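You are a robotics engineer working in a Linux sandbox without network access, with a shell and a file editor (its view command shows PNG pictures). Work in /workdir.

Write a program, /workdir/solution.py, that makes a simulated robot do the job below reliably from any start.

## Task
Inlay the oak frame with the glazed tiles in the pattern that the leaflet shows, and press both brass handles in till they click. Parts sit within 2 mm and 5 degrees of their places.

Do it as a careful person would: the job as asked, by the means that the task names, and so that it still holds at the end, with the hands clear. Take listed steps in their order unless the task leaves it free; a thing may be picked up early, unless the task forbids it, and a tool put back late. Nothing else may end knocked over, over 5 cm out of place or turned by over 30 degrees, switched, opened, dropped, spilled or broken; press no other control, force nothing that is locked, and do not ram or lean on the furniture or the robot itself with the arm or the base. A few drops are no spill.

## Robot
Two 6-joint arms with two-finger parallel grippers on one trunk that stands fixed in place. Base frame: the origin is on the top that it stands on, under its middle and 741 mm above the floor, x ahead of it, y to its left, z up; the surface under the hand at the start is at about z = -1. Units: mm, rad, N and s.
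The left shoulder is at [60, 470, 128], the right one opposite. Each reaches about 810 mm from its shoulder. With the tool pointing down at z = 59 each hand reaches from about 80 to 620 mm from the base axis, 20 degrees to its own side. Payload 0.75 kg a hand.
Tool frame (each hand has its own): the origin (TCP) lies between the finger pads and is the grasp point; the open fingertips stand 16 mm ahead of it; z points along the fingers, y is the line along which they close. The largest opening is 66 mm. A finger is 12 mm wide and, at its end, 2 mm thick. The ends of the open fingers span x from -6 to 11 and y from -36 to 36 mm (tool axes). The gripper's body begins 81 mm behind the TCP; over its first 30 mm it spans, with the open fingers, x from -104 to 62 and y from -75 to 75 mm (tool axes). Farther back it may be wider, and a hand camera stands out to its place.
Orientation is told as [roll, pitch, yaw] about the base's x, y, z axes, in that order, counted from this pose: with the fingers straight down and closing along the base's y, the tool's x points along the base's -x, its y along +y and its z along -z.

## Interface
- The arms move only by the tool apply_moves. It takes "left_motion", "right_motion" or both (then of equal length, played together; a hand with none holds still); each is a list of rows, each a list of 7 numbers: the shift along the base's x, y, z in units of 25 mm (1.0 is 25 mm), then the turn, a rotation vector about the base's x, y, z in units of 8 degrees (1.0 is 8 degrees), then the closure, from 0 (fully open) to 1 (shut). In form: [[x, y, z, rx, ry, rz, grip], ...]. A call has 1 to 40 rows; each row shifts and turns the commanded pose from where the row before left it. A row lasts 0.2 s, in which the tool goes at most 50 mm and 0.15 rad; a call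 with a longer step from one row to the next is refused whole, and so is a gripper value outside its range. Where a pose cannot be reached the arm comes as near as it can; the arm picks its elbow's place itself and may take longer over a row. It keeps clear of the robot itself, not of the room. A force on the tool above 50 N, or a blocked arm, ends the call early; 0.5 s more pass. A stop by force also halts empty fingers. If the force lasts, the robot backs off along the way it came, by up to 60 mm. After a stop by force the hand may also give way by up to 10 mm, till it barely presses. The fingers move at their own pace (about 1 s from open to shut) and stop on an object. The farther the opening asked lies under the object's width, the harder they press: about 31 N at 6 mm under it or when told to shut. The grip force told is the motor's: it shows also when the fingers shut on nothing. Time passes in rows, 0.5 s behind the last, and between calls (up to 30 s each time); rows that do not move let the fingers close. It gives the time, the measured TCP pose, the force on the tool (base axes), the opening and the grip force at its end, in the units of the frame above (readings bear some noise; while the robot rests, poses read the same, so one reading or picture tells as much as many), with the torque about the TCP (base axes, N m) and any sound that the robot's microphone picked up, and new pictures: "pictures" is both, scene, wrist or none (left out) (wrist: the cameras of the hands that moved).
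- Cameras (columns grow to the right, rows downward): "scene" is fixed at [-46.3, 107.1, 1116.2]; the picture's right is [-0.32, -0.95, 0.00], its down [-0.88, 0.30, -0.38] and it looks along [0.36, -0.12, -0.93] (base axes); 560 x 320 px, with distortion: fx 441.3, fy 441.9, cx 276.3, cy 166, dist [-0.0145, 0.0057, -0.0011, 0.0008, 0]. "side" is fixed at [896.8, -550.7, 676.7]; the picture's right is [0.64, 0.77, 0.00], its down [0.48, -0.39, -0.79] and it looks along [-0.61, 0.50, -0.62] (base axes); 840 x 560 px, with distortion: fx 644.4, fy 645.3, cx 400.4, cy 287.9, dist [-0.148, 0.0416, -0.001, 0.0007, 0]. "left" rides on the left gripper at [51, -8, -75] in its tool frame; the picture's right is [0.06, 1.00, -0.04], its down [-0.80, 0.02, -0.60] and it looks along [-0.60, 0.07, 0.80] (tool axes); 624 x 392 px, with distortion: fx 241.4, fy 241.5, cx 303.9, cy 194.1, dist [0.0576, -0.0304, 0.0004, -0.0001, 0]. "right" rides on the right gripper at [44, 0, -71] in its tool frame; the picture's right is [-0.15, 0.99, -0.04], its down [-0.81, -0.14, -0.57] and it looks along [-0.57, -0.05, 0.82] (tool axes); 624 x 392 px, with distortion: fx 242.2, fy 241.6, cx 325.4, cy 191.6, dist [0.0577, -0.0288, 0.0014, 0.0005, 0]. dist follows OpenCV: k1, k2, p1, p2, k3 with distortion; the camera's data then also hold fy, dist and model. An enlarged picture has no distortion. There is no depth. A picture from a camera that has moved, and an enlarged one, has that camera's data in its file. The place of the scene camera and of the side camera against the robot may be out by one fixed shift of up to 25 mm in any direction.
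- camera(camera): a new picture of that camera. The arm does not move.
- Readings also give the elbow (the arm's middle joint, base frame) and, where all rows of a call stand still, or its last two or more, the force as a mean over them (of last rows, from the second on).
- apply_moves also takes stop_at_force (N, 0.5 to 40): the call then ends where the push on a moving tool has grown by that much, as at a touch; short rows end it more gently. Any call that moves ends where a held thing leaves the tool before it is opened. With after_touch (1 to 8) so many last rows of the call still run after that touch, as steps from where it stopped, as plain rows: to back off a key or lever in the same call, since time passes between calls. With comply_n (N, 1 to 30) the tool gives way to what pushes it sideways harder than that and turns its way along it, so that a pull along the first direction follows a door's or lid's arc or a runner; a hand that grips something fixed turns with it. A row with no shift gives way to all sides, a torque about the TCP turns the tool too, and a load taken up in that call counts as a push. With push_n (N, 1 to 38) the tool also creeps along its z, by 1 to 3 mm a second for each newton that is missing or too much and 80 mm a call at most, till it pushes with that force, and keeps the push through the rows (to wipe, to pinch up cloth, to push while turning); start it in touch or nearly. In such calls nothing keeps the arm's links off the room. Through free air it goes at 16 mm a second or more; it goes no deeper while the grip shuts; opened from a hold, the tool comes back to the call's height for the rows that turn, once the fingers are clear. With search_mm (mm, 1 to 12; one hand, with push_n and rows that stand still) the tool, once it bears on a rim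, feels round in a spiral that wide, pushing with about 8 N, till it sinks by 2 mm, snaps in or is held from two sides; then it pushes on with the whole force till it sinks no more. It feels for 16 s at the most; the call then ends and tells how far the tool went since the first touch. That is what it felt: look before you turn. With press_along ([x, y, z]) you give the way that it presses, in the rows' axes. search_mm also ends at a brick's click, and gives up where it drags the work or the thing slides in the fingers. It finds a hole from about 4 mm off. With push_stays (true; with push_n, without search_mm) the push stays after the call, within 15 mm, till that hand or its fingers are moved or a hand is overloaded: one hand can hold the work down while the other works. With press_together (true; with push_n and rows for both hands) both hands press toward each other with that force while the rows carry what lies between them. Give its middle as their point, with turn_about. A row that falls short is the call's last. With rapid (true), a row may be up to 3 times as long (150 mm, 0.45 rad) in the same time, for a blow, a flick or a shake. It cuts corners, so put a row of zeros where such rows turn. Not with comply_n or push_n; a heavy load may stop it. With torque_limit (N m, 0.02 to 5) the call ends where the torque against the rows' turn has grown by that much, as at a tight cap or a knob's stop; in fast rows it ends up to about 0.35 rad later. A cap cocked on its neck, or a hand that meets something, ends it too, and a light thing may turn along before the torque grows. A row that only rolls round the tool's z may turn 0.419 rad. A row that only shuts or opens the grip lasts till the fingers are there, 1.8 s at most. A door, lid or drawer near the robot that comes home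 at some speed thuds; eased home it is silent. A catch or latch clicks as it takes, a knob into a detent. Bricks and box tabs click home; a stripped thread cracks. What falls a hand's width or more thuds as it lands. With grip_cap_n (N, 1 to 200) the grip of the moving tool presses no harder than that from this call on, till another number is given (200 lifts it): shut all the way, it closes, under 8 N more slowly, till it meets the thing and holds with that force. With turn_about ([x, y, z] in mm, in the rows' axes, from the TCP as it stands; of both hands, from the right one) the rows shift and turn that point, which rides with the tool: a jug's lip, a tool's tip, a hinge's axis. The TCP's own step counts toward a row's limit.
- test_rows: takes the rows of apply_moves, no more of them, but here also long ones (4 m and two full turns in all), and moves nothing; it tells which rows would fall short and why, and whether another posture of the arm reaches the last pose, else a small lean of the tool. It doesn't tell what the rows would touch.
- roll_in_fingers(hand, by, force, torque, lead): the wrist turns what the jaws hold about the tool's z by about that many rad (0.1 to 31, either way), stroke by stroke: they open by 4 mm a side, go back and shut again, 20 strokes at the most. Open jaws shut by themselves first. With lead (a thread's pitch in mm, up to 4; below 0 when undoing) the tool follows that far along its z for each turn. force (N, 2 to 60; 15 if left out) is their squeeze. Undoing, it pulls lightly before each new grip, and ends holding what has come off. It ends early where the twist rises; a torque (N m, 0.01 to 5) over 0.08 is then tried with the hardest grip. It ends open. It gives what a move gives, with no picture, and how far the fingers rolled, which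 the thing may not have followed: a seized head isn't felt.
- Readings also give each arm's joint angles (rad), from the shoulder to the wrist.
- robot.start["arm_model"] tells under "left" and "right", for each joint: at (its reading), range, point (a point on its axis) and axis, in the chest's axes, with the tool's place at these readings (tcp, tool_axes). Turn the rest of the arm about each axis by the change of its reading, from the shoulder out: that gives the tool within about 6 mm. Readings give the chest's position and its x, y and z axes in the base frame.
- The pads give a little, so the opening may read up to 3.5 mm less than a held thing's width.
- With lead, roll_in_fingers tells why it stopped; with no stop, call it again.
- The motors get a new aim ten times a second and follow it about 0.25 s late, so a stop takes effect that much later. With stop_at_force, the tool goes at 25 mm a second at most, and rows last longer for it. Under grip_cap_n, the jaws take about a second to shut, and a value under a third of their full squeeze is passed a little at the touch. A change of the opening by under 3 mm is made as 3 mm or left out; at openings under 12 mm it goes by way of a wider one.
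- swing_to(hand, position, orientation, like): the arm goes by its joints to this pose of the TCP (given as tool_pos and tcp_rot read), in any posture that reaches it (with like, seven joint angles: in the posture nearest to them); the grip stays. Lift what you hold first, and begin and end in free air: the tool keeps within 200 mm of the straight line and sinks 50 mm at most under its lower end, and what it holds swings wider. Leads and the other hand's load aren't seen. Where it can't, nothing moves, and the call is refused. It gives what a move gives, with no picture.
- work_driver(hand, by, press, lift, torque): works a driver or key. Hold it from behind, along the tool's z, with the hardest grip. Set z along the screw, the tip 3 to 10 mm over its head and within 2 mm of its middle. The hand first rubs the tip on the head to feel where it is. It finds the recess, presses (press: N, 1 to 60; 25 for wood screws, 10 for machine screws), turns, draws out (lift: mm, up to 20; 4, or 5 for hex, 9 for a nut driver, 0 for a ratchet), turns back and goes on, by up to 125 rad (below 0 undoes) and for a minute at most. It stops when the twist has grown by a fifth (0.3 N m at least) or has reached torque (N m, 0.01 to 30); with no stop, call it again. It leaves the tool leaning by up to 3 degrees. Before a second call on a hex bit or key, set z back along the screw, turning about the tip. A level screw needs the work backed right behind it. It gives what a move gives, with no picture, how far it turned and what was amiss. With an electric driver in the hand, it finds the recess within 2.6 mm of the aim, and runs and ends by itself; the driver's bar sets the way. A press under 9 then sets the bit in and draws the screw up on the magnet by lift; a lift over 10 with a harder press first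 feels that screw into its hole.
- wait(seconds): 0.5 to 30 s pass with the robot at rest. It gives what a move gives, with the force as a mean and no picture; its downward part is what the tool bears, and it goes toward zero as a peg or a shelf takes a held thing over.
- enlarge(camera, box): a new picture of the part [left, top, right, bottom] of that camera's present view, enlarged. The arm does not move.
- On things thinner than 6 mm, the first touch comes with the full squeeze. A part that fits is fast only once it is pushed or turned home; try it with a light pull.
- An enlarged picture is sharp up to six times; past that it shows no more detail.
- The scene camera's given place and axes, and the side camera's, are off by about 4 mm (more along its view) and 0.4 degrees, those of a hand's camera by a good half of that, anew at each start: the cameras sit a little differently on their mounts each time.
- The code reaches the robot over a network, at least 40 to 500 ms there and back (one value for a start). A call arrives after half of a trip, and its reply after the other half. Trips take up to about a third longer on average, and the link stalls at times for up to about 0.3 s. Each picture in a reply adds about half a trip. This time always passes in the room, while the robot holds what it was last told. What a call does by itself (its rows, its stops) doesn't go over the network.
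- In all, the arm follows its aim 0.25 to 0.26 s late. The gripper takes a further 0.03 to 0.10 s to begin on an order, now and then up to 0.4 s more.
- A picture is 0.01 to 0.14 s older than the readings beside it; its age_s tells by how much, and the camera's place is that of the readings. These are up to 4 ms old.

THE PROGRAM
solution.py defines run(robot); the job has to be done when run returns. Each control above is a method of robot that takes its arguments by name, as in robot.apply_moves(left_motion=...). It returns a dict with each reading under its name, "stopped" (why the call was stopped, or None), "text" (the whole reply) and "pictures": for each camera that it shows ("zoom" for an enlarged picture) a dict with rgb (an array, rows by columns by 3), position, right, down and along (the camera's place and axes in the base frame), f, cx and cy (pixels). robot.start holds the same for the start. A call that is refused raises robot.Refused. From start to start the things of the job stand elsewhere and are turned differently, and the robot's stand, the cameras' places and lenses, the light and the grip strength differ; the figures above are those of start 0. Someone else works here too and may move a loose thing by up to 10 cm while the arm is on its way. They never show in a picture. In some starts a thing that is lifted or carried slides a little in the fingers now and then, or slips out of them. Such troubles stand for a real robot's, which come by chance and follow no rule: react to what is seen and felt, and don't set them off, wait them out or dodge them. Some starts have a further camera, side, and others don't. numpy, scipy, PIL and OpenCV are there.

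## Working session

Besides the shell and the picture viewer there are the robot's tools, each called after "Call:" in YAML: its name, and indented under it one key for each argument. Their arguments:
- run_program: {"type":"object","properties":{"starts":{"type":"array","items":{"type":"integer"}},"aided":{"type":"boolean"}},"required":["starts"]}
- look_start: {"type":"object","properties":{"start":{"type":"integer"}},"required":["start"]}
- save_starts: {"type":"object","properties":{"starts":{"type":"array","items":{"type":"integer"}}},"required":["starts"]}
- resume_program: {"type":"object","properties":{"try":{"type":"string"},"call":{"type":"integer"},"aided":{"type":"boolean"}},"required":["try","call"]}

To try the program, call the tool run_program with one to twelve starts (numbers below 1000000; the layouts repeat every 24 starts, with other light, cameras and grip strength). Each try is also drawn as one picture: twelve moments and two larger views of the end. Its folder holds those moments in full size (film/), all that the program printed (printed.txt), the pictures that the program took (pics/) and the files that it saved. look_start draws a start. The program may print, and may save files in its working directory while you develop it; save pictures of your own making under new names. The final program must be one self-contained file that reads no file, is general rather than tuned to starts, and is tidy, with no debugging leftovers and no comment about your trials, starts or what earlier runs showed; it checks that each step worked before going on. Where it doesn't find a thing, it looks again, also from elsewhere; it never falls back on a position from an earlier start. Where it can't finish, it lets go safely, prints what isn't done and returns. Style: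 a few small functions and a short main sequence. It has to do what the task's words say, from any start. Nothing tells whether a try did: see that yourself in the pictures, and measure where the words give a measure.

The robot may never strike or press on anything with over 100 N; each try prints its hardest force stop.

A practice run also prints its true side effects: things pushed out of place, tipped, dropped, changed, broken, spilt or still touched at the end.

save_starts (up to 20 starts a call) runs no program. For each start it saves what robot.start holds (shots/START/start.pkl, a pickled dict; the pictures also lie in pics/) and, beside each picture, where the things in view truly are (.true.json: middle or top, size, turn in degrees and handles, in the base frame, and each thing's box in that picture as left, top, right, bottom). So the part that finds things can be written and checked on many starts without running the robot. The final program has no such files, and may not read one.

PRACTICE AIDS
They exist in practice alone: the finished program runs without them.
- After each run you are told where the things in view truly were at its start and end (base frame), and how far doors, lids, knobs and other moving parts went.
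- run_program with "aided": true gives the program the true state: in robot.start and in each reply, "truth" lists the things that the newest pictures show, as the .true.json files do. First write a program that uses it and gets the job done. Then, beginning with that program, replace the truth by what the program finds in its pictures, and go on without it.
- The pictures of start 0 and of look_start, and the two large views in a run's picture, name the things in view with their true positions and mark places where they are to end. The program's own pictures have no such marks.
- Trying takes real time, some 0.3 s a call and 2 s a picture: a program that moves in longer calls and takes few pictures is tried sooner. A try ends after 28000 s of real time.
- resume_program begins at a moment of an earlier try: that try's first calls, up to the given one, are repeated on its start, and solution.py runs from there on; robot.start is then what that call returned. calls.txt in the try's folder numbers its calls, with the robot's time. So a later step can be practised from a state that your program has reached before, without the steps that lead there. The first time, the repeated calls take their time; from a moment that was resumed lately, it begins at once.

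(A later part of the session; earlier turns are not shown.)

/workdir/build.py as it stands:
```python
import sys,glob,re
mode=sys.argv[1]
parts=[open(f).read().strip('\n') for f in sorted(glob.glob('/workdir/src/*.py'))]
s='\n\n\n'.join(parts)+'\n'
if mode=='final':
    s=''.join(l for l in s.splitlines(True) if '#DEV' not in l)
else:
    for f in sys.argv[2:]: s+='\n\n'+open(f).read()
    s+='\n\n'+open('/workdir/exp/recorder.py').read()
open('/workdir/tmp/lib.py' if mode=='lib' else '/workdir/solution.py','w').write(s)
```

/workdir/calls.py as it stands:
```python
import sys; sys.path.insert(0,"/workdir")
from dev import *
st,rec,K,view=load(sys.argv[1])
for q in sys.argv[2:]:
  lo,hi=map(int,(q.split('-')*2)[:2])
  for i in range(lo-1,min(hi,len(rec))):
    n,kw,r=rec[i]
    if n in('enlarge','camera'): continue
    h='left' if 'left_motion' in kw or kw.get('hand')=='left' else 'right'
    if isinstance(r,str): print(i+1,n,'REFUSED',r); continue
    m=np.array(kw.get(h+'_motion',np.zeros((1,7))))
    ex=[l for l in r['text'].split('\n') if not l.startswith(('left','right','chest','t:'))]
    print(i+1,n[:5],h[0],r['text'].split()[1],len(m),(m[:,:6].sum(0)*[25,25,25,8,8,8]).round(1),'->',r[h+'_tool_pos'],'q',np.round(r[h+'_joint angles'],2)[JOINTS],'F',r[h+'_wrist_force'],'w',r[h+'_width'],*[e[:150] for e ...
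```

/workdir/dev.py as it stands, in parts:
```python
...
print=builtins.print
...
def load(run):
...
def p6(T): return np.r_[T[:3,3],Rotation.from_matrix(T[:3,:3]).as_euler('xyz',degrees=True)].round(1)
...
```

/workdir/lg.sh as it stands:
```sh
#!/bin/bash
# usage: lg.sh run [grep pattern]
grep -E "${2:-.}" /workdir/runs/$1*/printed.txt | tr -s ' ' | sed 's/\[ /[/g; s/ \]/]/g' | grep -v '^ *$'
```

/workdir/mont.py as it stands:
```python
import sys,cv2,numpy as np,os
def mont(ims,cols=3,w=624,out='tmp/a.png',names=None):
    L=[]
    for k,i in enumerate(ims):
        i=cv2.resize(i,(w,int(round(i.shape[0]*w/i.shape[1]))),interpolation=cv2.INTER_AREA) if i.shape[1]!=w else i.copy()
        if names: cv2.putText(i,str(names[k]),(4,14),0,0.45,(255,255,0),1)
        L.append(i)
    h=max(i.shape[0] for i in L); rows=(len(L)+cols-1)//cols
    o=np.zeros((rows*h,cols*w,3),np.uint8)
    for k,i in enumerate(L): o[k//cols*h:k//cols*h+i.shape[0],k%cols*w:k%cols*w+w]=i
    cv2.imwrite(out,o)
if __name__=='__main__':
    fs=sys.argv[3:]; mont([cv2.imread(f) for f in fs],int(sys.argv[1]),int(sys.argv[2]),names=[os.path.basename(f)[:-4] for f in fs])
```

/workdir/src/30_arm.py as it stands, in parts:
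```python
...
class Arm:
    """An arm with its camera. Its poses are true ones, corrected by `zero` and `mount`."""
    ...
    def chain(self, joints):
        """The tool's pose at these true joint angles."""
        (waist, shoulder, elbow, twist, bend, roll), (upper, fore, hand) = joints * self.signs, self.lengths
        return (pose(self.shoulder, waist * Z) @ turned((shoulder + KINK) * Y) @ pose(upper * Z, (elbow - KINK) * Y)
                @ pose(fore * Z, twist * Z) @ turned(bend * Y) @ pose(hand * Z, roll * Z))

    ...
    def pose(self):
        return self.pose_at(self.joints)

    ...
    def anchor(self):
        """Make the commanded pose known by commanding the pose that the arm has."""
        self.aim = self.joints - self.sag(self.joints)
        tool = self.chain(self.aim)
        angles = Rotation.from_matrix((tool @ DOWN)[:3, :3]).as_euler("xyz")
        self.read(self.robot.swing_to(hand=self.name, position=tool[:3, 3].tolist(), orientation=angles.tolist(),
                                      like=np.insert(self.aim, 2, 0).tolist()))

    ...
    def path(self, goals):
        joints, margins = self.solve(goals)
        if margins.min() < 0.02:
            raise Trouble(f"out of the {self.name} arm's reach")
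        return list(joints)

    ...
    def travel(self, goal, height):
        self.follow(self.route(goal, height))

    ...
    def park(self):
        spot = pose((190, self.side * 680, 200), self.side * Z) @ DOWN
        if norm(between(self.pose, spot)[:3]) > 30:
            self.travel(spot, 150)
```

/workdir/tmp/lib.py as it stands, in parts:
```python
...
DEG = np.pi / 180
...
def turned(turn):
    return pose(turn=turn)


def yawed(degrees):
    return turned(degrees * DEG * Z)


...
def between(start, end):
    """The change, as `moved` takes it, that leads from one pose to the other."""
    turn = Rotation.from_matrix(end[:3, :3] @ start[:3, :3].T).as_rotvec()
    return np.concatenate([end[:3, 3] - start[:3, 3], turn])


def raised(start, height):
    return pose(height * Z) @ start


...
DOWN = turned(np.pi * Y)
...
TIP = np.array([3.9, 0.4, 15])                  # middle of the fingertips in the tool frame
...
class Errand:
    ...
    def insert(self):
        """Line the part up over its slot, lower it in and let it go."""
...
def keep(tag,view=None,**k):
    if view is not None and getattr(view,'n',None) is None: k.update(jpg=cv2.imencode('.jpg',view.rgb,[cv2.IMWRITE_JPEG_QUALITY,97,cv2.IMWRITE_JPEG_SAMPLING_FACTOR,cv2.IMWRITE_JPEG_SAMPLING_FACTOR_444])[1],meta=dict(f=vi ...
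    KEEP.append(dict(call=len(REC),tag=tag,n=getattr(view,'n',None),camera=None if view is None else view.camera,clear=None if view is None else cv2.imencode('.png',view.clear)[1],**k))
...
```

```bash
cd /workdir && cat > lr.sh <<'E'
#!/bin/bash
# usage: lr.sh run lo hi [pattern] [width]
./lg.sh $1 "${4:-.}" | awk -F'[][]' -v lo=$2 -v hi=$3 '$2>=lo && $2<=hi' | sed 's/\. / /g; s/\.\]/]/g; s/-0 /0 /g' | cut -c1-${5:-150}
E
chmod +x lr.sh; ./lr.sh 017_start24 382 391; python3 calls.py 017_start24 386-391 | tr -s ' ' | cut -c1-400; echo; ./lr.sh 017_start25 315 329;  ./lr.sh 017_start25 515 572 'lowered|track|NEXT|inspect|plan|gripped|again'
```

```text
[382] track 0.91 0.91 [0 -0.1 0 -0.5 0.2 -0]
[382] SEAT teal square at [76 -38] 0.46 0.12 [-0.1 -0.4 0 -0.2 0 -0.1] F0.66 [1.7 1.7 0.4 -0.1 0 0.1] F0.89 [0.5 1.3 -0.1 0.3 -0.3 -0.1]
[382] NEXT white large triangle [195.9 411.4 -1 0 0 90.5] [0.12 0.12] t= None
[387] inspect l 0.98 [195.9 411.4 -1.1 0 0 89.4] [-0.6 0.7 3.4 -1.1 1.6 0] [0.15 0.2]
[387] plan 0 left cost 10.6 pick [195.4 401.7 18.5 0 24 -90.6] [0 -3 0] put [261.1 11.7 40 0 24 88.5]
[390] inspect l 0.98 [196.2 412 -1.2 0 0 89.7] [-0.1 -0.3 4.4 0.7 -1.4 -0] [0.18 0.22]
[390] plan 0 left cost 10.6 pick [195.8 402.3 18.4 0 24 -90.3] [0 -3 0] put [261.1 11.7 40 0 24 88.5]
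[391] TROUBLE the left arm fell short ['pick', 'move', 'follow']
386 apply l 415.6 10 [-149.9 83.6 -90.9 46.8 7.8 24.6] -> [205.1, 412.2, 82.8] q [ 0.42 -0.58 2.6 -0.03 1.13 -0.64] F [2.8, -1.2, 1.0] w 65.5
388 swing l 416.7 1 [0. 0. 0. 0. 0. 0.] -> [204.6, 412.7, 82.4] q [ 0.42 -0.58 2.6 -0.04 1.13 -0.63] F [1.5, -0.7, -1.9] w 65.5
389 apply l 419.3 10 [ -9.3 -27.2 -24.8 24. 5.6 -30.3] -> [196.6, 385.2, 63.9] q [ 0.92 -0.26 2.51 -0.31 1.24 -0.52] F [0.3, -0.2, 2.6] w 65.5
391 apply l 420.6 4 [ 0.3 12.3 -25.8 -0.1 0.2 0.2] -> [195.9, 386.6, 63.6] q [ 0.92 -0.26 2.51 -0.31 1.25 -0.52] F [0.2, -1.1, -2.9] w 42.5

[315] inspect l 0.97 [202.5 339.6 4 -16 -0.7 81] [0.1 -0.5 -1.8 0 0 0] [-0.48 0.13]
[315] plan 0 left cost 3.3 pick [195.4 336.6 25.5 16 0.7 -99] [0 0 0] put [302.3 61.8 40.8 0 0 -43.6]
[317] track 0.96 0.96 [0 -0.1 -0.3 -0.3 0 -0.1]
[317] again [0 0.4 0.2 0 0 0.1]
[327] gripped [0.61 5.08 -9.26] 59.6 50.0 [-0.4 0.4 2.2]
[329] TROUBLE the square was not gripped well ['pick']
[517] track 0.3 0.59 [2.3 -0.2 -1.8 -5.7 -5.6 0.4]
[529] track 0.31 0.28 [-0.4 0.7 0.4 2.5 1.8 -0.3]
[529] TROUBLE the large triangle was lost from sight ['seat', 'track']
[554] NEXT white large triangle [264.7 -111.7 18.8 0 0 137] [0.18 0.27] t= None
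[557] inspect r 0.81 [263.5 -116 26.8 0 0 136.1] [0.6 0.8 -4.3 -1.4 0.4 0] [0.25 0.44]
[557] plan 0 right cost 2.8 pick [266 -119 49.3 0 0 -43.9] [0 0 0] put [282.8 -45.7 40.8 0 0 91.4]
[560] inspect r 0.84 [264 -107.4 30.4 -11.6 -3.8 139.3] [1.1 -1 -4.7 0 0 0] [0.26 0.44]
[560] plan 0 right cost 3.1 pick [264.9 -114.6 52.1 11.6 3.8 -40.7] [0 0 0] put [282.8 -45.7 40.8 0 0 91.4]
[562] track 0.78 0.83 [-0.8 -0.3 0.8 -4.5 1.7 -1]
[562] again [1.6 -1.9 -0.4 0 0 0.1]
[570] gripped [-0.43 0.73 0.8] 23.8 32.4 [0.6 0.4 -0.6]
[572] TROUBLE the large triangle was not gripped well ['pick']
```

```bash
cd /workdir && ./lr.sh 017_start29 0 300 'rms|frame|missing|NEXT|inspect|renew' | tail -32
```

```text
[32] rms [1.15 0.6 0.53 0.53 0.86 0.71] [-3.89 7.69 5.93 -0]
[34] rms [1.09 0.58 0.5 0.5 0.83 0.72] [-3.11 8.16 6.11 0]
[36] rms [1.05 0.59 0.6 0.52 0.78 0.69] [-4.12 7.34 6.42 -0]
[38] rms [1.02 0.58 0.67 0.5 0.88 0.66] [-4.64 7.22 6.56 -0]
[40] rms [1 0.63 0.7 0.5 0.86 0.68] [-4.82 7.11 6.28 -0]
[42] rms [0.99 0.66 0.67 0.56 0.92 0.69] [-4.55 7.01 5.95 -0]
[44] rms [1.05 0.64 0.66 0.55 0.87 0.7] [-4.55 6.87 6.35 -0]
[46] rms [1.06 0.63 0.55 0.64 1.25 0.7] [-4.57 6.78 6.28 -0]
[64] frame [319.1 13.1 21.8 0 0 93.5]
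[85] renew 1.0 [0 0.1 0 0 0 -0]
[85] missing ['handle']
[92] missing ['handle']
[101] missing ['handle']
[110] missing ['handle']
[119] missing ['handle']
[128] missing ['handle']
[137] missing ['handle']
[137] NEXT red square [320.3 431.7 12.5 0 0 95.6] [0.79 0.28] t= None
[142] inspect l 0.99 [318.5 432.2 12.3 0 0 6.2] [0 -0.1 -0.3 0 0 -0] [0.8 0.23]
[167] NEXT red square [370.7 -426.1 12.4 0 0 -2.3] [0.35 0.08] t= None
[172] inspect r 0.96 [373.8 -425.4 12.2 0 0 -2.2] [0.4 0.6 -2.5 1.6 2.6 -0] [1.05 0.46]
[197] renew 0.98 [0 0.1 0 0 0 -0]
[197] missing ['handle']
[204] missing ['handle']
[213] missing []
[213] NEXT red square [370.7 -426.1 12.2 0 0 87.7] [0.34 0.09] t= None
[216] inspect r 0.92 [372.3 -425.6 15.2 5.9 0.8 87.3] [0.9 0 -2.8 0 0 0] [1.01 0.45]
[246] NEXT yellow square [417.4 399 12.4 0 0 61.2] [0.32 1.53] t= None
[251] inspect l 0.99 [415.4 400.5 12.3 0 0 61] [0.1 -0.3 -0.9 -0.8 0.2 -0] [0.29 1.1]
[254] inspect l 0.99 [415.2 400.8 12.3 0 0 60.9] [-0.1 -0.1 -0.2 -0.3 1.6 -0] [0.31 1.44]
[284] NEXT yellow square [324.9 -27.4 41.2 -27 -19.5 51.8] [0.28 0.33] t= None
[289] TROUBLE a square is not where it was seen ['look_over', 'inspect']
```

```bash
cd /workdir && python3 - <<'E'
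import sys; sys.path.insert(0,'/workdir')
from dev import *
st,rec,K,view=load('017_start24')
print(rec[390][2]['text']); print(np.array(rec[390][1]['left_motion']))
E
python3 calls.py 017_start25 316-329 | tr -s ' ' | cut -c1-200; ./lr.sh 017_start24 392 700 'plan'; for c in 423 460 536 568 599 671; do python3 calls.py 017_start24 $((c-2))-$c | tr -s ' ' | cut -c1-200; done
```

```text
t: 420.6
left_tool_pos: [195.9, 386.6, 63.6]
left_tcp_rot: [0.023, 0.454, -1.598]
left_wrist_force: [0.2, -1.1, -2.9]
left_moment: [-0.09, -0.04, 0.01]
left_width: 42.5
left_gripper_force: 0.1
left_joint angles: [0.925, -0.255, 0.0, 2.512, -0.312, 1.251, -0.525]
left_elbow: [48.9, 483.9, 432.8]
left hand out of reach, approached as far as the arm can: row 2 (row 2: the arm would meet the robot's body; short by 10.0 mm and 0.0 rad)
right_tool_pos: [318.8, -413.3, 179.6]
right_tcp_rot: [-0.054, -0.816, 1.653]
right_wrist_force: [-3.5, 1.1, -1.7]
right_moment: [-0.13, -0.11, -0.09]
right_width: 66.0
right_gripper_force: 0.0
right_joint angles: [-0.33, -0.199, 0.0, 2.173, 0.759, 1.525, -2.14]
right_elbow: [59.0, -469.8, 433.9]
left joints allow a turn about the tool's z of: [2.443, -3.491]
chest position: [-0.1, 0.0, 127.9]
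chest axes: [[1.0, 0.0, 0.0], [0.0, 1.0, 0.0], [0.0, 0.0, 1.0]]
[[-0.01  0.04  0.17  0.02 -0.03  0.05  0.36]
 [-0.    0.18 -0.43  0.01  0.03 -0.    0.36]
 [ 0.01  0.14 -0.39 -0.02  0.02 -0.01  0.36]
 [ 0.01  0.14 -0.39 -0.02  0.02 -0.01  0.36]]
316 apply l 350.3 5 [ -4.6 1.1 -46.3 0.6 -16.5 -19.1] -> [187.9, 345.0, 48.7] q [ 0.97 -0.48 2.69 -0.24 0.85 -0.59] F [2.4, -3.2, 0.4] w 59.6
318 apply l 351.5 1 [ 1. 0.6 -5.7 0.6 0.4 -0. ] -> [188.0, 345.6, 45.2] q [ 0.97 -0.48 2.7 -0.24 0.83 -0.6 ] F [0.8, -0.3, 2.0] w 59.6
319 apply l 352.3 1 [-1.2 0.6 -1.9 0.1 -0.1 -0.4] -> [187.9, 345.8, 44.8] q [ 0.97 -0.48 2.7 -0.24 0.83 -0.6 ] F [0.6, 0.7, 2.3] w 59.6
320 apply l 353.1 1 [-0.1 0.1 -0.2 0.1 0. -0. ] -> [187.9, 345.8, 44.8] q [ 0.97 -0.48 2.7 -0.24 0.83 -0.6 ] F [0.1, 0.8, 2.8] w 59.6
321 apply l 353.9 1 [-0.1 0.1 -0.2 0.1 0. -0. ] -> [187.9, 345.8, 44.8] q [ 0.97 -0.48 2.7 -0.24 0.83 -0.6 ] F [-0.5, 0.5, 2.2] w 59.6
322 apply l 354.8 1 [-0.1 0.1 -0.2 0.1 0. 0. ] -> [187.9, 345.8, 44.8] q [ 0.97 -0.48 2.7 -0.24 0.83 -0.6 ] F [0.0, 1.7, 3.0] w 59.6
323 apply l 356.8 7 [ 4.4 -0.8 -9.4 -0.2 0. 0.4] -> [193.1, 343.8, 36.5] q [ 0.95 -0.43 2.7 -0.25 0.78 -0.58] F [0.0, 0.4, 2.8] w 59.6
324 apply l 357.6 1 [ 0.4 -0.4 -0.3 -0.1 -0. 0. ] -> [192.9, 343.2, 35.7] q [ 0.95 -0.43 2.7 -0.25 0.77 -0.58] F [-1.7, 0.3, 2.3] w 59.6
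325 apply l 358.4 1 [-1.5 0.7 -2.1 0.2 -0.1 -0.5] -> [192.5, 344.5, 33.2] q [ 0.95 -0.42 2.71 -0.26 0.76 -0.58] F [0.9, -1.5, 2.4] w 59.6
326 apply l 359.2 1 [-0.2 0.3 -0.5 0.1 0.1 0. ] -> [192.5, 345.0, 32.8] q [ 0.95 -0.42 2.71 -0.26 0.76 -0.6 ] F [-0.4, -0.4, 3.1] w 59.6
327 apply l 360.0 1 [-0.1 0.2 -0.4 0.1 0.1 -0. ] -> [192.5, 345.0, 32.8] q [ 0.95 -0.42 2.71 -0.26 0.76 -0.6 ] F [-0.4, 0.4, 2.2] w 59.6
328 apply l 361.0 2 [0. 0. 0. 0. 0. 0.] -> [192.5, 345.0, 32.8] q [ 0.95 -0.42 2.71 -0.26 0.76 -0.6 ] F [0.4, -0.7, 0.9] w 59.6
329 apply l 362.4 4 [-0.7 -5.3 45.9 -1.4 2.8 3.9] -> [188.8, 343.7, 73.5] q [ 0.92 -0.52 2.6 -0.15 0.99 -0.66] F [0.6, -0.6, -3.8] w 59.6
[419] plan 0 left cost 10.5 pick [194.9 401.6 18.4 0 24 -90.3] [0 -3 0] put [262.3 12.9 40 0 24 88.5]
[422] plan 0 left cost 10.6 pick [195.7 402.1 18.5 0 24 -90.3] [0 -3 0] put [262.3 12.9 40 0 24 88.5]
[450] plan 0 left cost 10.7 pick [195.2 401.8 18.5 0 24 -90.3] [0 -3 0] put [262.3 12.9 40 0 24 88.5]
[453] plan 0 left cost 10.9 pick [196 402.2 18.5 0 24 -90.4] [0 -3 0] put [262.3 12.9 40 0 24 88.5]
[487] plan 0 left cost 2.8 pick [343.8 269.8 33.4 0 0 -14.1] [0 0 0] put [379 72.4 42.9 0 0 -91.5]
[490] plan 0 left cost 2.7 pick [344.2 269.5 33.3 0 0 -14.2] [0 0 0] put [379 72.4 42.9 0 0 -91.5]
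[532] plan 0 left cost 10.7 pick [195.4 401.4 18.4 0 24 -90.3] [0 -3 0] put [262.3 12.9 40 0 24 88.5]
[535] plan 0 left cost 10.6 pick [195.8 402 18.5 0 24 -90.2] [0 -3 0] put [262.3 12.9 40 0 24 88.5]
[564] plan 0 left cost 10.7 pick [195.4 402 18.4 0 24 -90.4] [0 -3 0] put [262.3 12.9 40 0 24 88.5]
[567] plan 0 left cost 10.5 pick [195.6 402.2 18.5 0 24 -90.3] [0 -3 0] put [262.3 12.9 40 0 24 88.5]
[595] plan 0 left cost 10.6 pick [195 401.9 18.5 0 24 -90.3] [0 -3 0] put [262.3 12.9 40 0 24 88.5]
[598] plan 0 left cost 10.8 pick [195.8 402.2 18.5 0 24 -90.3] [0 -3 0] put [262.3 12.9 40 0 24 88.5]
[626] plan 0 right cost 3.8 pick [346 -254.8 33.4 0 0 -12.8] [0 0 0] put [262.1 7.1 42.9 0 0 88.5]
[629] plan 0 right cost 3.5 pick [346 -254.1 33.3 0 0 -12.8] [0 0 0] put [262.1 7.1 42.9 0 0 88.5]
[661] plan 0 left cost 10.8 pick [195.6 400.9 18.5 0 24 -90.7] [0 -3 0] put [264.2 88.9 40 0 24 88.5]
[664] plan 0 left cost 10.6 pick [195.7 402.1 18.4 0 24 -90.3] [0 -3 0] put [264.2 88.9 40 0 24 88.5]
421 apply l 465.8 12 [-11.4 -28.9 -25.5 23.4 14.5 -68.9] -> [195.8, 384.6, 64.0] q [ 0.92 -0.26 2.51 -0.31 1.25 -0.52] F [1.1, 0.1, 3.1] w 65.5
423 apply l 467.1 4 [ 0.6 12.3 -25.7 -0.1 0.2 -0.1] -> [194.5, 386.4, 64.3] q [ 0.93 -0.26 2.51 -0.31 1.26 -0.52] F [-0.3, 0.5, -2.3] w 42.5
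458 apply l 511.7 1 [ 0.4 0.5 0.1 0. -0.1 0.2] -> [198.2, 389.8, 53.1] q [ 0.9 -0.23 2.53 -0.32 1.2 -0.52] F [-0.2, -1.3, 2.0] w 42.5
459 apply l 512.5 1 [-0. 0. 0. -0. -0. 0.1] -> [198.2, 389.8, 53.1] q [ 0.9 -0.23 2.53 -0.32 1.2 -0.52] F [-0.3, -0.9, 2.9] w 42.5
460 apply l 515.1 10 [-0.5 1.9 -9.1 -0.4 0.2 -0.4] -> [197.8, 391.1, 44.7] q [ 0.9 -0.21 2.55 -0.32 1.16 -0.52] F [0.1, -0.9, 2.3] w 42.5
534 apply l 598.9 12 [-10.6 -29.1 -24.9 23.5 14.4 -68.8] -> [197.3, 384.8, 62.3] q [ 0.92 -0.25 2.51 -0.31 1.24 -0.53] F [0.4, -0.4, 2.0] w 65.6
536 apply l 600.1 4 [ 0.3 12.4 -25.7 -0.1 0.2 0. ] -> [197.1, 385.9, 62.6] q [ 0.92 -0.25 2.51 -0.31 1.24 -0.52] F [1.7, -0.7, -1.0] w 42.7
566 apply l 644.1 12 [-12.4 -29. -24.4 23.2 14.7 -68.8] -> [197.1, 383.7, 61.4] q [ 0.92 -0.24 2.51 -0.31 1.23 -0.52] F [-0.3, -0.1, 2.1] w 65.6
568 apply l 645.4 4 [ 0.1 12. -25.7 -0.1 0.2 0.1] -> [197.9, 383.9, 59.2] q [ 0.92 -0.24 2.51 -0.31 1.23 -0.52] F [-0.1, -0.1, 3.0] w 42.7
597 apply l 685.4 12 [-10.4 -28.6 -23.8 23.4 14.6 -69.1] -> [196.8, 384.5, 61.0] q [ 0.92 -0.25 2.51 -0.31 1.23 -0.52] F [0.7, -0.4, 2.1] w 65.6
599 apply l 686.6 4 [ 0.6 12.1 -25.9 -0.1 0.2 -0. ] -> [196.8, 384.3, 60.2] q [ 0.92 -0.24 2.51 -0.31 1.23 -0.52] F [0.4, 0.1, -0.6] w 42.7
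669 apply l 764.8 1 [ 0.4 0.2 0.1 0.1 -0.1 -0. ] -> [197.4, 388.9, 53.5] q [ 0.92 -0.23 2.54 -0.32 1.2 -0.52] F [0.9, -0.6, 2.1] w 42.7
670 apply l 765.6 1 [ 0. 0. -0. -0. -0. 0.1] -> [197.5, 389.0, 53.4] q [ 0.92 -0.23 2.54 -0.33 1.2 -0.52] F [-1.0, 0.0, 3.1] w 42.7
671 apply l 768.1 10 [-0.5 1.9 -9.1 -0.5 0.1 -0.3] -> [197.2, 389.6, 43.9] q [ 0.91 -0.21 2.56 -0.33 1.15 -0.51] F [0.3, -0.4, 2.2] w 42.7
```

```bash
cd /workdir && cat > exp/e_probe.py <<'E'
def run(robot):
    arms=[Arm(robot,'left'),Arm(robot,'right')]
    for a in arms: a.anchor(); a.park()
    a=arms[0]; a.travel(pose((300,300,150))@DOWN,0); a.anchor(); T0=a.chain(a.aim); S=np.repeat([25,8*DEG],3)
    def probe(T,step,opening=42):
        c=1-opening/66; ch=between(T0,T)
        rows=[(ch/4/S).tolist()+[c]]*4+[(np.r_[step,0,0,0]/S).tolist()+[c]]*36
        try: r=robot.test_rows(left_motion=rows); keep('probe',T=T,step=step,opening=opening,text=r['text'],keys={k:v for k,v in r.items() if k!='text'})
        except robot.Refused as e: print(e)
    for az in (-25,-50):
        u=yawed(az)[:3,0]
        for yaw in range(-180,91,30):
            for z in (20,60,120):
                probe(pose(np.array([60,470,z])+250*u)@yawed(yaw)@DOWN,-5*u)
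    for yaw in (-90,90):
        for lean in range(-40,41,8):
            for roll in (0,12):
                T=pose((196,412,6))@turned(roll*DEG*Y)@yawed(yaw)@turned(lean*DEG*Y)@DOWN@pose(-TIP)
                probe(raised(T,144),-4*Z)
    for yaw in range(-180,31,30):
        for z in (20,100): probe(pose((220,0,z))@yawed(yaw)@DOWN,-5*X)
E
python3 build.py dev exp/e_probe.py
```

```text
(no output)
```

Call:
run_program:
  starts: [24]
  aided: true

```text
start 24: the program ran to its end; ended at 19 s after 130 calls; force stops 0; side effects: none; picture: runs/018_start24/film.png
truly, at the start (base frame, mm): red square tile middle [490.0, -364.0, 17.0], turned -142.0 degrees; red square tile middle [261.0, 276.0, 17.0], turned -76.0 degrees; yellow square tile middle [521.0, 436.0, 17.0], turned -16.0 degrees; yellow square tile middle [274.0, 429.0, 17.0], turned 138.0 degrees; teal square tile middle [219.0, -390.0, 17.0], turned 144.0 degrees; teal square tile middle [354.0, -154.0, 17.0], turned 78.0 degrees; teal square tile middle [324.0, -320.0, 17.0], turned 164.0 degrees; teal square tile middle [376.0, 334.0, 17.0], turned -32.0 degrees; white large triangle tile middle [339.0, -253.0, 17.0], turned 167.0 degrees; white large triangle tile middle [349.0, 485.0, 17.0], turned -16.0 degrees; white large triangle tile middle [340.0, 271.0, 17.0], turned 165.0 degrees; white large triangle tile middle [196.0, 412.0, 5.0], turned 89.0 degrees; yellow large triangle tile middle [423.0, -448.0, 8.0], turned 124.0 degrees; yellow large triangle tile middle [342.0, -380.0, 17.0], turned -44.0 degrees; red small triangle tile middle [418.0, -147.0, 17.0], turned 117.0 degrees; red small triangle tile middle [478.0, 390.0, 17.0], turned 17.0 degrees
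truly, at the end (base frame, mm): red square tile middle [490.0, -364.0, 17.0], turned -142.0 degrees; red square tile middle [261.0, 276.0, 17.0], turned -76.0 degrees; yellow square tile middle [521.0, 436.0, 17.0], turned -16.0 degrees; yellow square tile middle [274.0, 429.0, 17.0], turned 138.0 degrees; teal square tile middle [219.0, -390.0, 17.0], turned 144.0 degrees; teal square tile middle [354.0, -154.0, 17.0], turned 78.0 degrees; teal square tile middle [324.0, -320.0, 17.0], turned 164.0 degrees; teal square tile middle [376.0, 334.0, 17.0], turned -32.0 degrees; white large triangle tile middle [339.0, -253.0, 17.0], turned 167.0 degrees; white large triangle tile middle [349.0, 485.0, 17.0], turned -16.0 degrees; white large triangle tile middle [340.0, 271.0, 17.0], turned 165.0 degrees; white large triangle tile middle [196.0, 412.0, 5.0], turned 89.0 degrees; yellow large triangle tile middle [423.0, -448.0, 8.0], turned 124.0 degrees; yellow large triangle tile middle [342.0, -380.0, 17.0], turned -44.0 degrees; red small triangle tile middle [418.0, -147.0, 17.0], turned 117.0 degrees; red small triangle tile middle [478.0, 390.0, 17.0], turned 17.0 degrees
```

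```bash
cd /workdir && python3 - <<'E'
import sys; sys.path.insert(0,'/workdir')
from dev import *
st,rec,K,view=load('018_start24')
seen=set()
import re
for k in K:
    t=re.sub(r'[-\d.]+','',k['text'])[:60]
    if t not in seen: seen.add(t); print(p6(k['T']@DOWN),k['text'][:700],str(k['keys'])[:200],'\n')
E
```

```text
[ 286.6  364.3   20.     0.    -0.  -180. ] left hand would fall short: row 24, 25, 26, 27, 28, 29, 30, 31, 32, 33, 34, 35, 36, 37, 38, 39, 40 (row 24: the arm would meet the robot's body; short by 5.0 mm and 0.0 rad; no clear posture reaches the last pose from here) {'stopped': None, 'left hand would fall short': "row 24, 25, 26, 27, 28, 29, 30, 31, 32, 33, 34, 35, 36, 37, 38, 39, 40 (row 24: the arm would meet the robot's body; short by 5.0 mm and 0.0 rad; no cl 

[ 286.6  364.3   60.     0.    -0.  -180. ] left hand would fall short: row 28, 29, 30, 31, 32, 33, 34, 35, 36, 37, 38, 39, 40 (row 28: the arm would meet the robot's body; short by 7.0 mm and 0.0 rad; no clear posture reaches the last pose from here) {'stopped': None, 'left hand would fall short': "row 28, 29, 30, 31, 32, 33, 34, 35, 36, 37, 38, 39, 40 (row 28: the arm would meet the robot's body; short by 7.0 mm and 0.0 rad; no clear posture reac 

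[ 286.6  364.3  120.     0.    -0.  -180. ] left hand would fall short: row 40 (row 40: the arm would meet the robot's body; short by 5.0 mm and 0.0 rad; no clear posture reaches the last pose from here) {'stopped': None, 'left hand would fall short': "row 40 (row 40: the arm would meet the robot's body; short by 5.0 mm and 0.0 rad; no clear posture reaches the last pose from here)", 'truth': [{'name' 

[ 286.6  364.3  120.     0.    -0.  -150. ] left hand would fall short: row 37, 38, 39, 40 (row 37: the arm would meet the robot's body; short by 6.0 mm and 0.0 rad; no clear posture reaches the last pose from here) {'stopped': None, 'left hand would fall short': "row 37, 38, 39, 40 (row 37: the arm would meet the robot's body; short by 6.0 mm and 0.0 rad; no clear posture reaches the last pose from here)", 'trut 

[ 286.6  364.3  120.     0.    -0.  -120. ] left hand would fall short: row 35, 36, 37, 38, 39, 40 (row 35: the arm would meet the robot's body; short by 4.0 mm and 0.0 rad; no clear posture reaches the last pose from here) {'stopped': None, 'left hand would fall short': "row 35, 36, 37, 38, 39, 40 (row 35: the arm would meet the robot's body; short by 4.0 mm and 0.0 rad; no clear posture reaches the last pose from here) 

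[286.6 364.3  20.   -0.   -0.  -30. ] left hand would fall short: row 27, 28, 29, 30, 31, 32, 33, 34, 35, 36, 37, 38, 39, 40 (row 27: the arm would meet the robot's body; short by 5.0 mm and 0.0 rad; no clear posture reaches the last pose from here) {'stopped': None, 'left hand would fall short': "row 27, 28, 29, 30, 31, 32, 33, 34, 35, 36, 37, 38, 39, 40 (row 27: the arm would meet the robot's body; short by 5.0 mm and 0.0 rad; no clear posture  

[286.6 364.3  60.   -0.   -0.  -30. ] left hand would fall short: row 29, 30, 31, 32, 33, 34, 35, 36, 37, 38, 39, 40 (row 29: the arm would meet the robot's body; short by 5.0 mm and 0.0 rad; no clear posture reaches the last pose from here) {'stopped': None, 'left hand would fall short': "row 29, 30, 31, 32, 33, 34, 35, 36, 37, 38, 39, 40 (row 29: the arm would meet the robot's body; short by 5.0 mm and 0.0 rad; no clear posture reaches  

[286.6 364.3 120.   -0.   -0.  -30. ] every row is in reach {'stopped': None, 'every row is in reach': '', 'truth': [{'name': 'red square tile', 'centre': [490.0, -364.0, 17.0], 'size': [50.0, 50.0, 13.0], 'yaw': -142.0, 'tilt': 0, 'foot_top_z': [11.0, 24.0]}, 

[286.6 364.3 120.    0.   -0.    0. ] left hand would fall short: row 39, 40 (row 39: the arm would meet the robot's body; short by 5.0 mm and 0.0 rad; no clear posture reaches the last pose from here) {'stopped': None, 'left hand would fall short': "row 39, 40 (row 39: the arm would meet the robot's body; short by 5.0 mm and 0.0 rad; no clear posture reaches the last pose from here)", 'truth': [{'n 

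[286.6 364.3 120.    0.   -0.   30. ] left hand would fall short: row 36, 37, 38, 39, 40 (row 36: the arm would meet the robot's body; short by 5.0 mm and 0.0 rad; no clear posture reaches the last pose from here) {'stopped': None, 'left hand would fall short': "row 36, 37, 38, 39, 40 (row 36: the arm would meet the robot's body; short by 5.0 mm and 0.0 rad; no clear posture reaches the last pose from here)", ' 

[220.7 278.5  60.   -0.   -0.  -60. ] left hand would fall short: row 31, 32, 33, 34, 35, 36, 37, 38, 39, 40 (row 31: the arm would meet the robot's body; short by 6.0 mm and 0.0 rad; no clear posture reaches the last pose from here) {'stopped': None, 'left hand would fall short': "row 31, 32, 33, 34, 35, 36, 37, 38, 39, 40 (row 31: the arm would meet the robot's body; short by 6.0 mm and 0.0 rad; no clear posture reaches the last 

[220.7 278.5 120.    0.   -0.   90. ] left hand would fall short: row 38, 39, 40 (row 38: the arm would meet the robot's body; short by 8.0 mm and 0.0 rad; no clear posture reaches the last pose from here) {'stopped': None, 'left hand would fall short': "row 38, 39, 40 (row 38: the arm would meet the robot's body; short by 8.0 mm and 0.0 rad; no clear posture reaches the last pose from here)", 'truth':  

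[ 220.    0.  100.    0.   -0. -180.] left hand would fall short: row 30, 31, 32, 33, 34, 35, 36, 37, 38, 39, 40 (row 30: the arm would meet the robot's body; short by 4.0 mm and 0.0 rad; no clear posture reaches the last pose from here; it does with the tool turned by [-0.524, 0.0, 0.0] rad about the base axes) {'stopped': None, 'left hand would fall short': "row 30, 31, 32, 33, 34, 35, 36, 37, 38, 39, 40 (row 30: the arm would meet the robot's body; short by 4.0 mm and 0.0 rad; no clear posture reaches the  

[ 220.    0.   20.    0.   -0. -150.] left hand would fall short: row 33, 34, 35, 36, 37, 38, 39, 40 (row 33: the arm would meet the robot's body; short by 7.0 mm and 0.0 rad; no clear posture reaches the last pose from here) {'stopped': None, 'left hand would fall short': "row 33, 34, 35, 36, 37, 38, 39, 40 (row 33: the arm would meet the robot's body; short by 7.0 mm and 0.0 rad; no clear posture reaches the last pose fr 

[220.   0.  20.   0.  -0.   0.] left hand would fall short: row 32, 33, 34, 35, 36, 37, 38, 39, 40 (row 32: the arm would meet the robot's body; short by 7.0 mm and 0.0 rad; no clear posture reaches the last pose from here) {'stopped': None, 'left hand would fall short': "row 32, 33, 34, 35, 36, 37, 38, 39, 40 (row 32: the arm would meet the robot's body; short by 7.0 mm and 0.0 rad; no clear posture reaches the last pos 
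```

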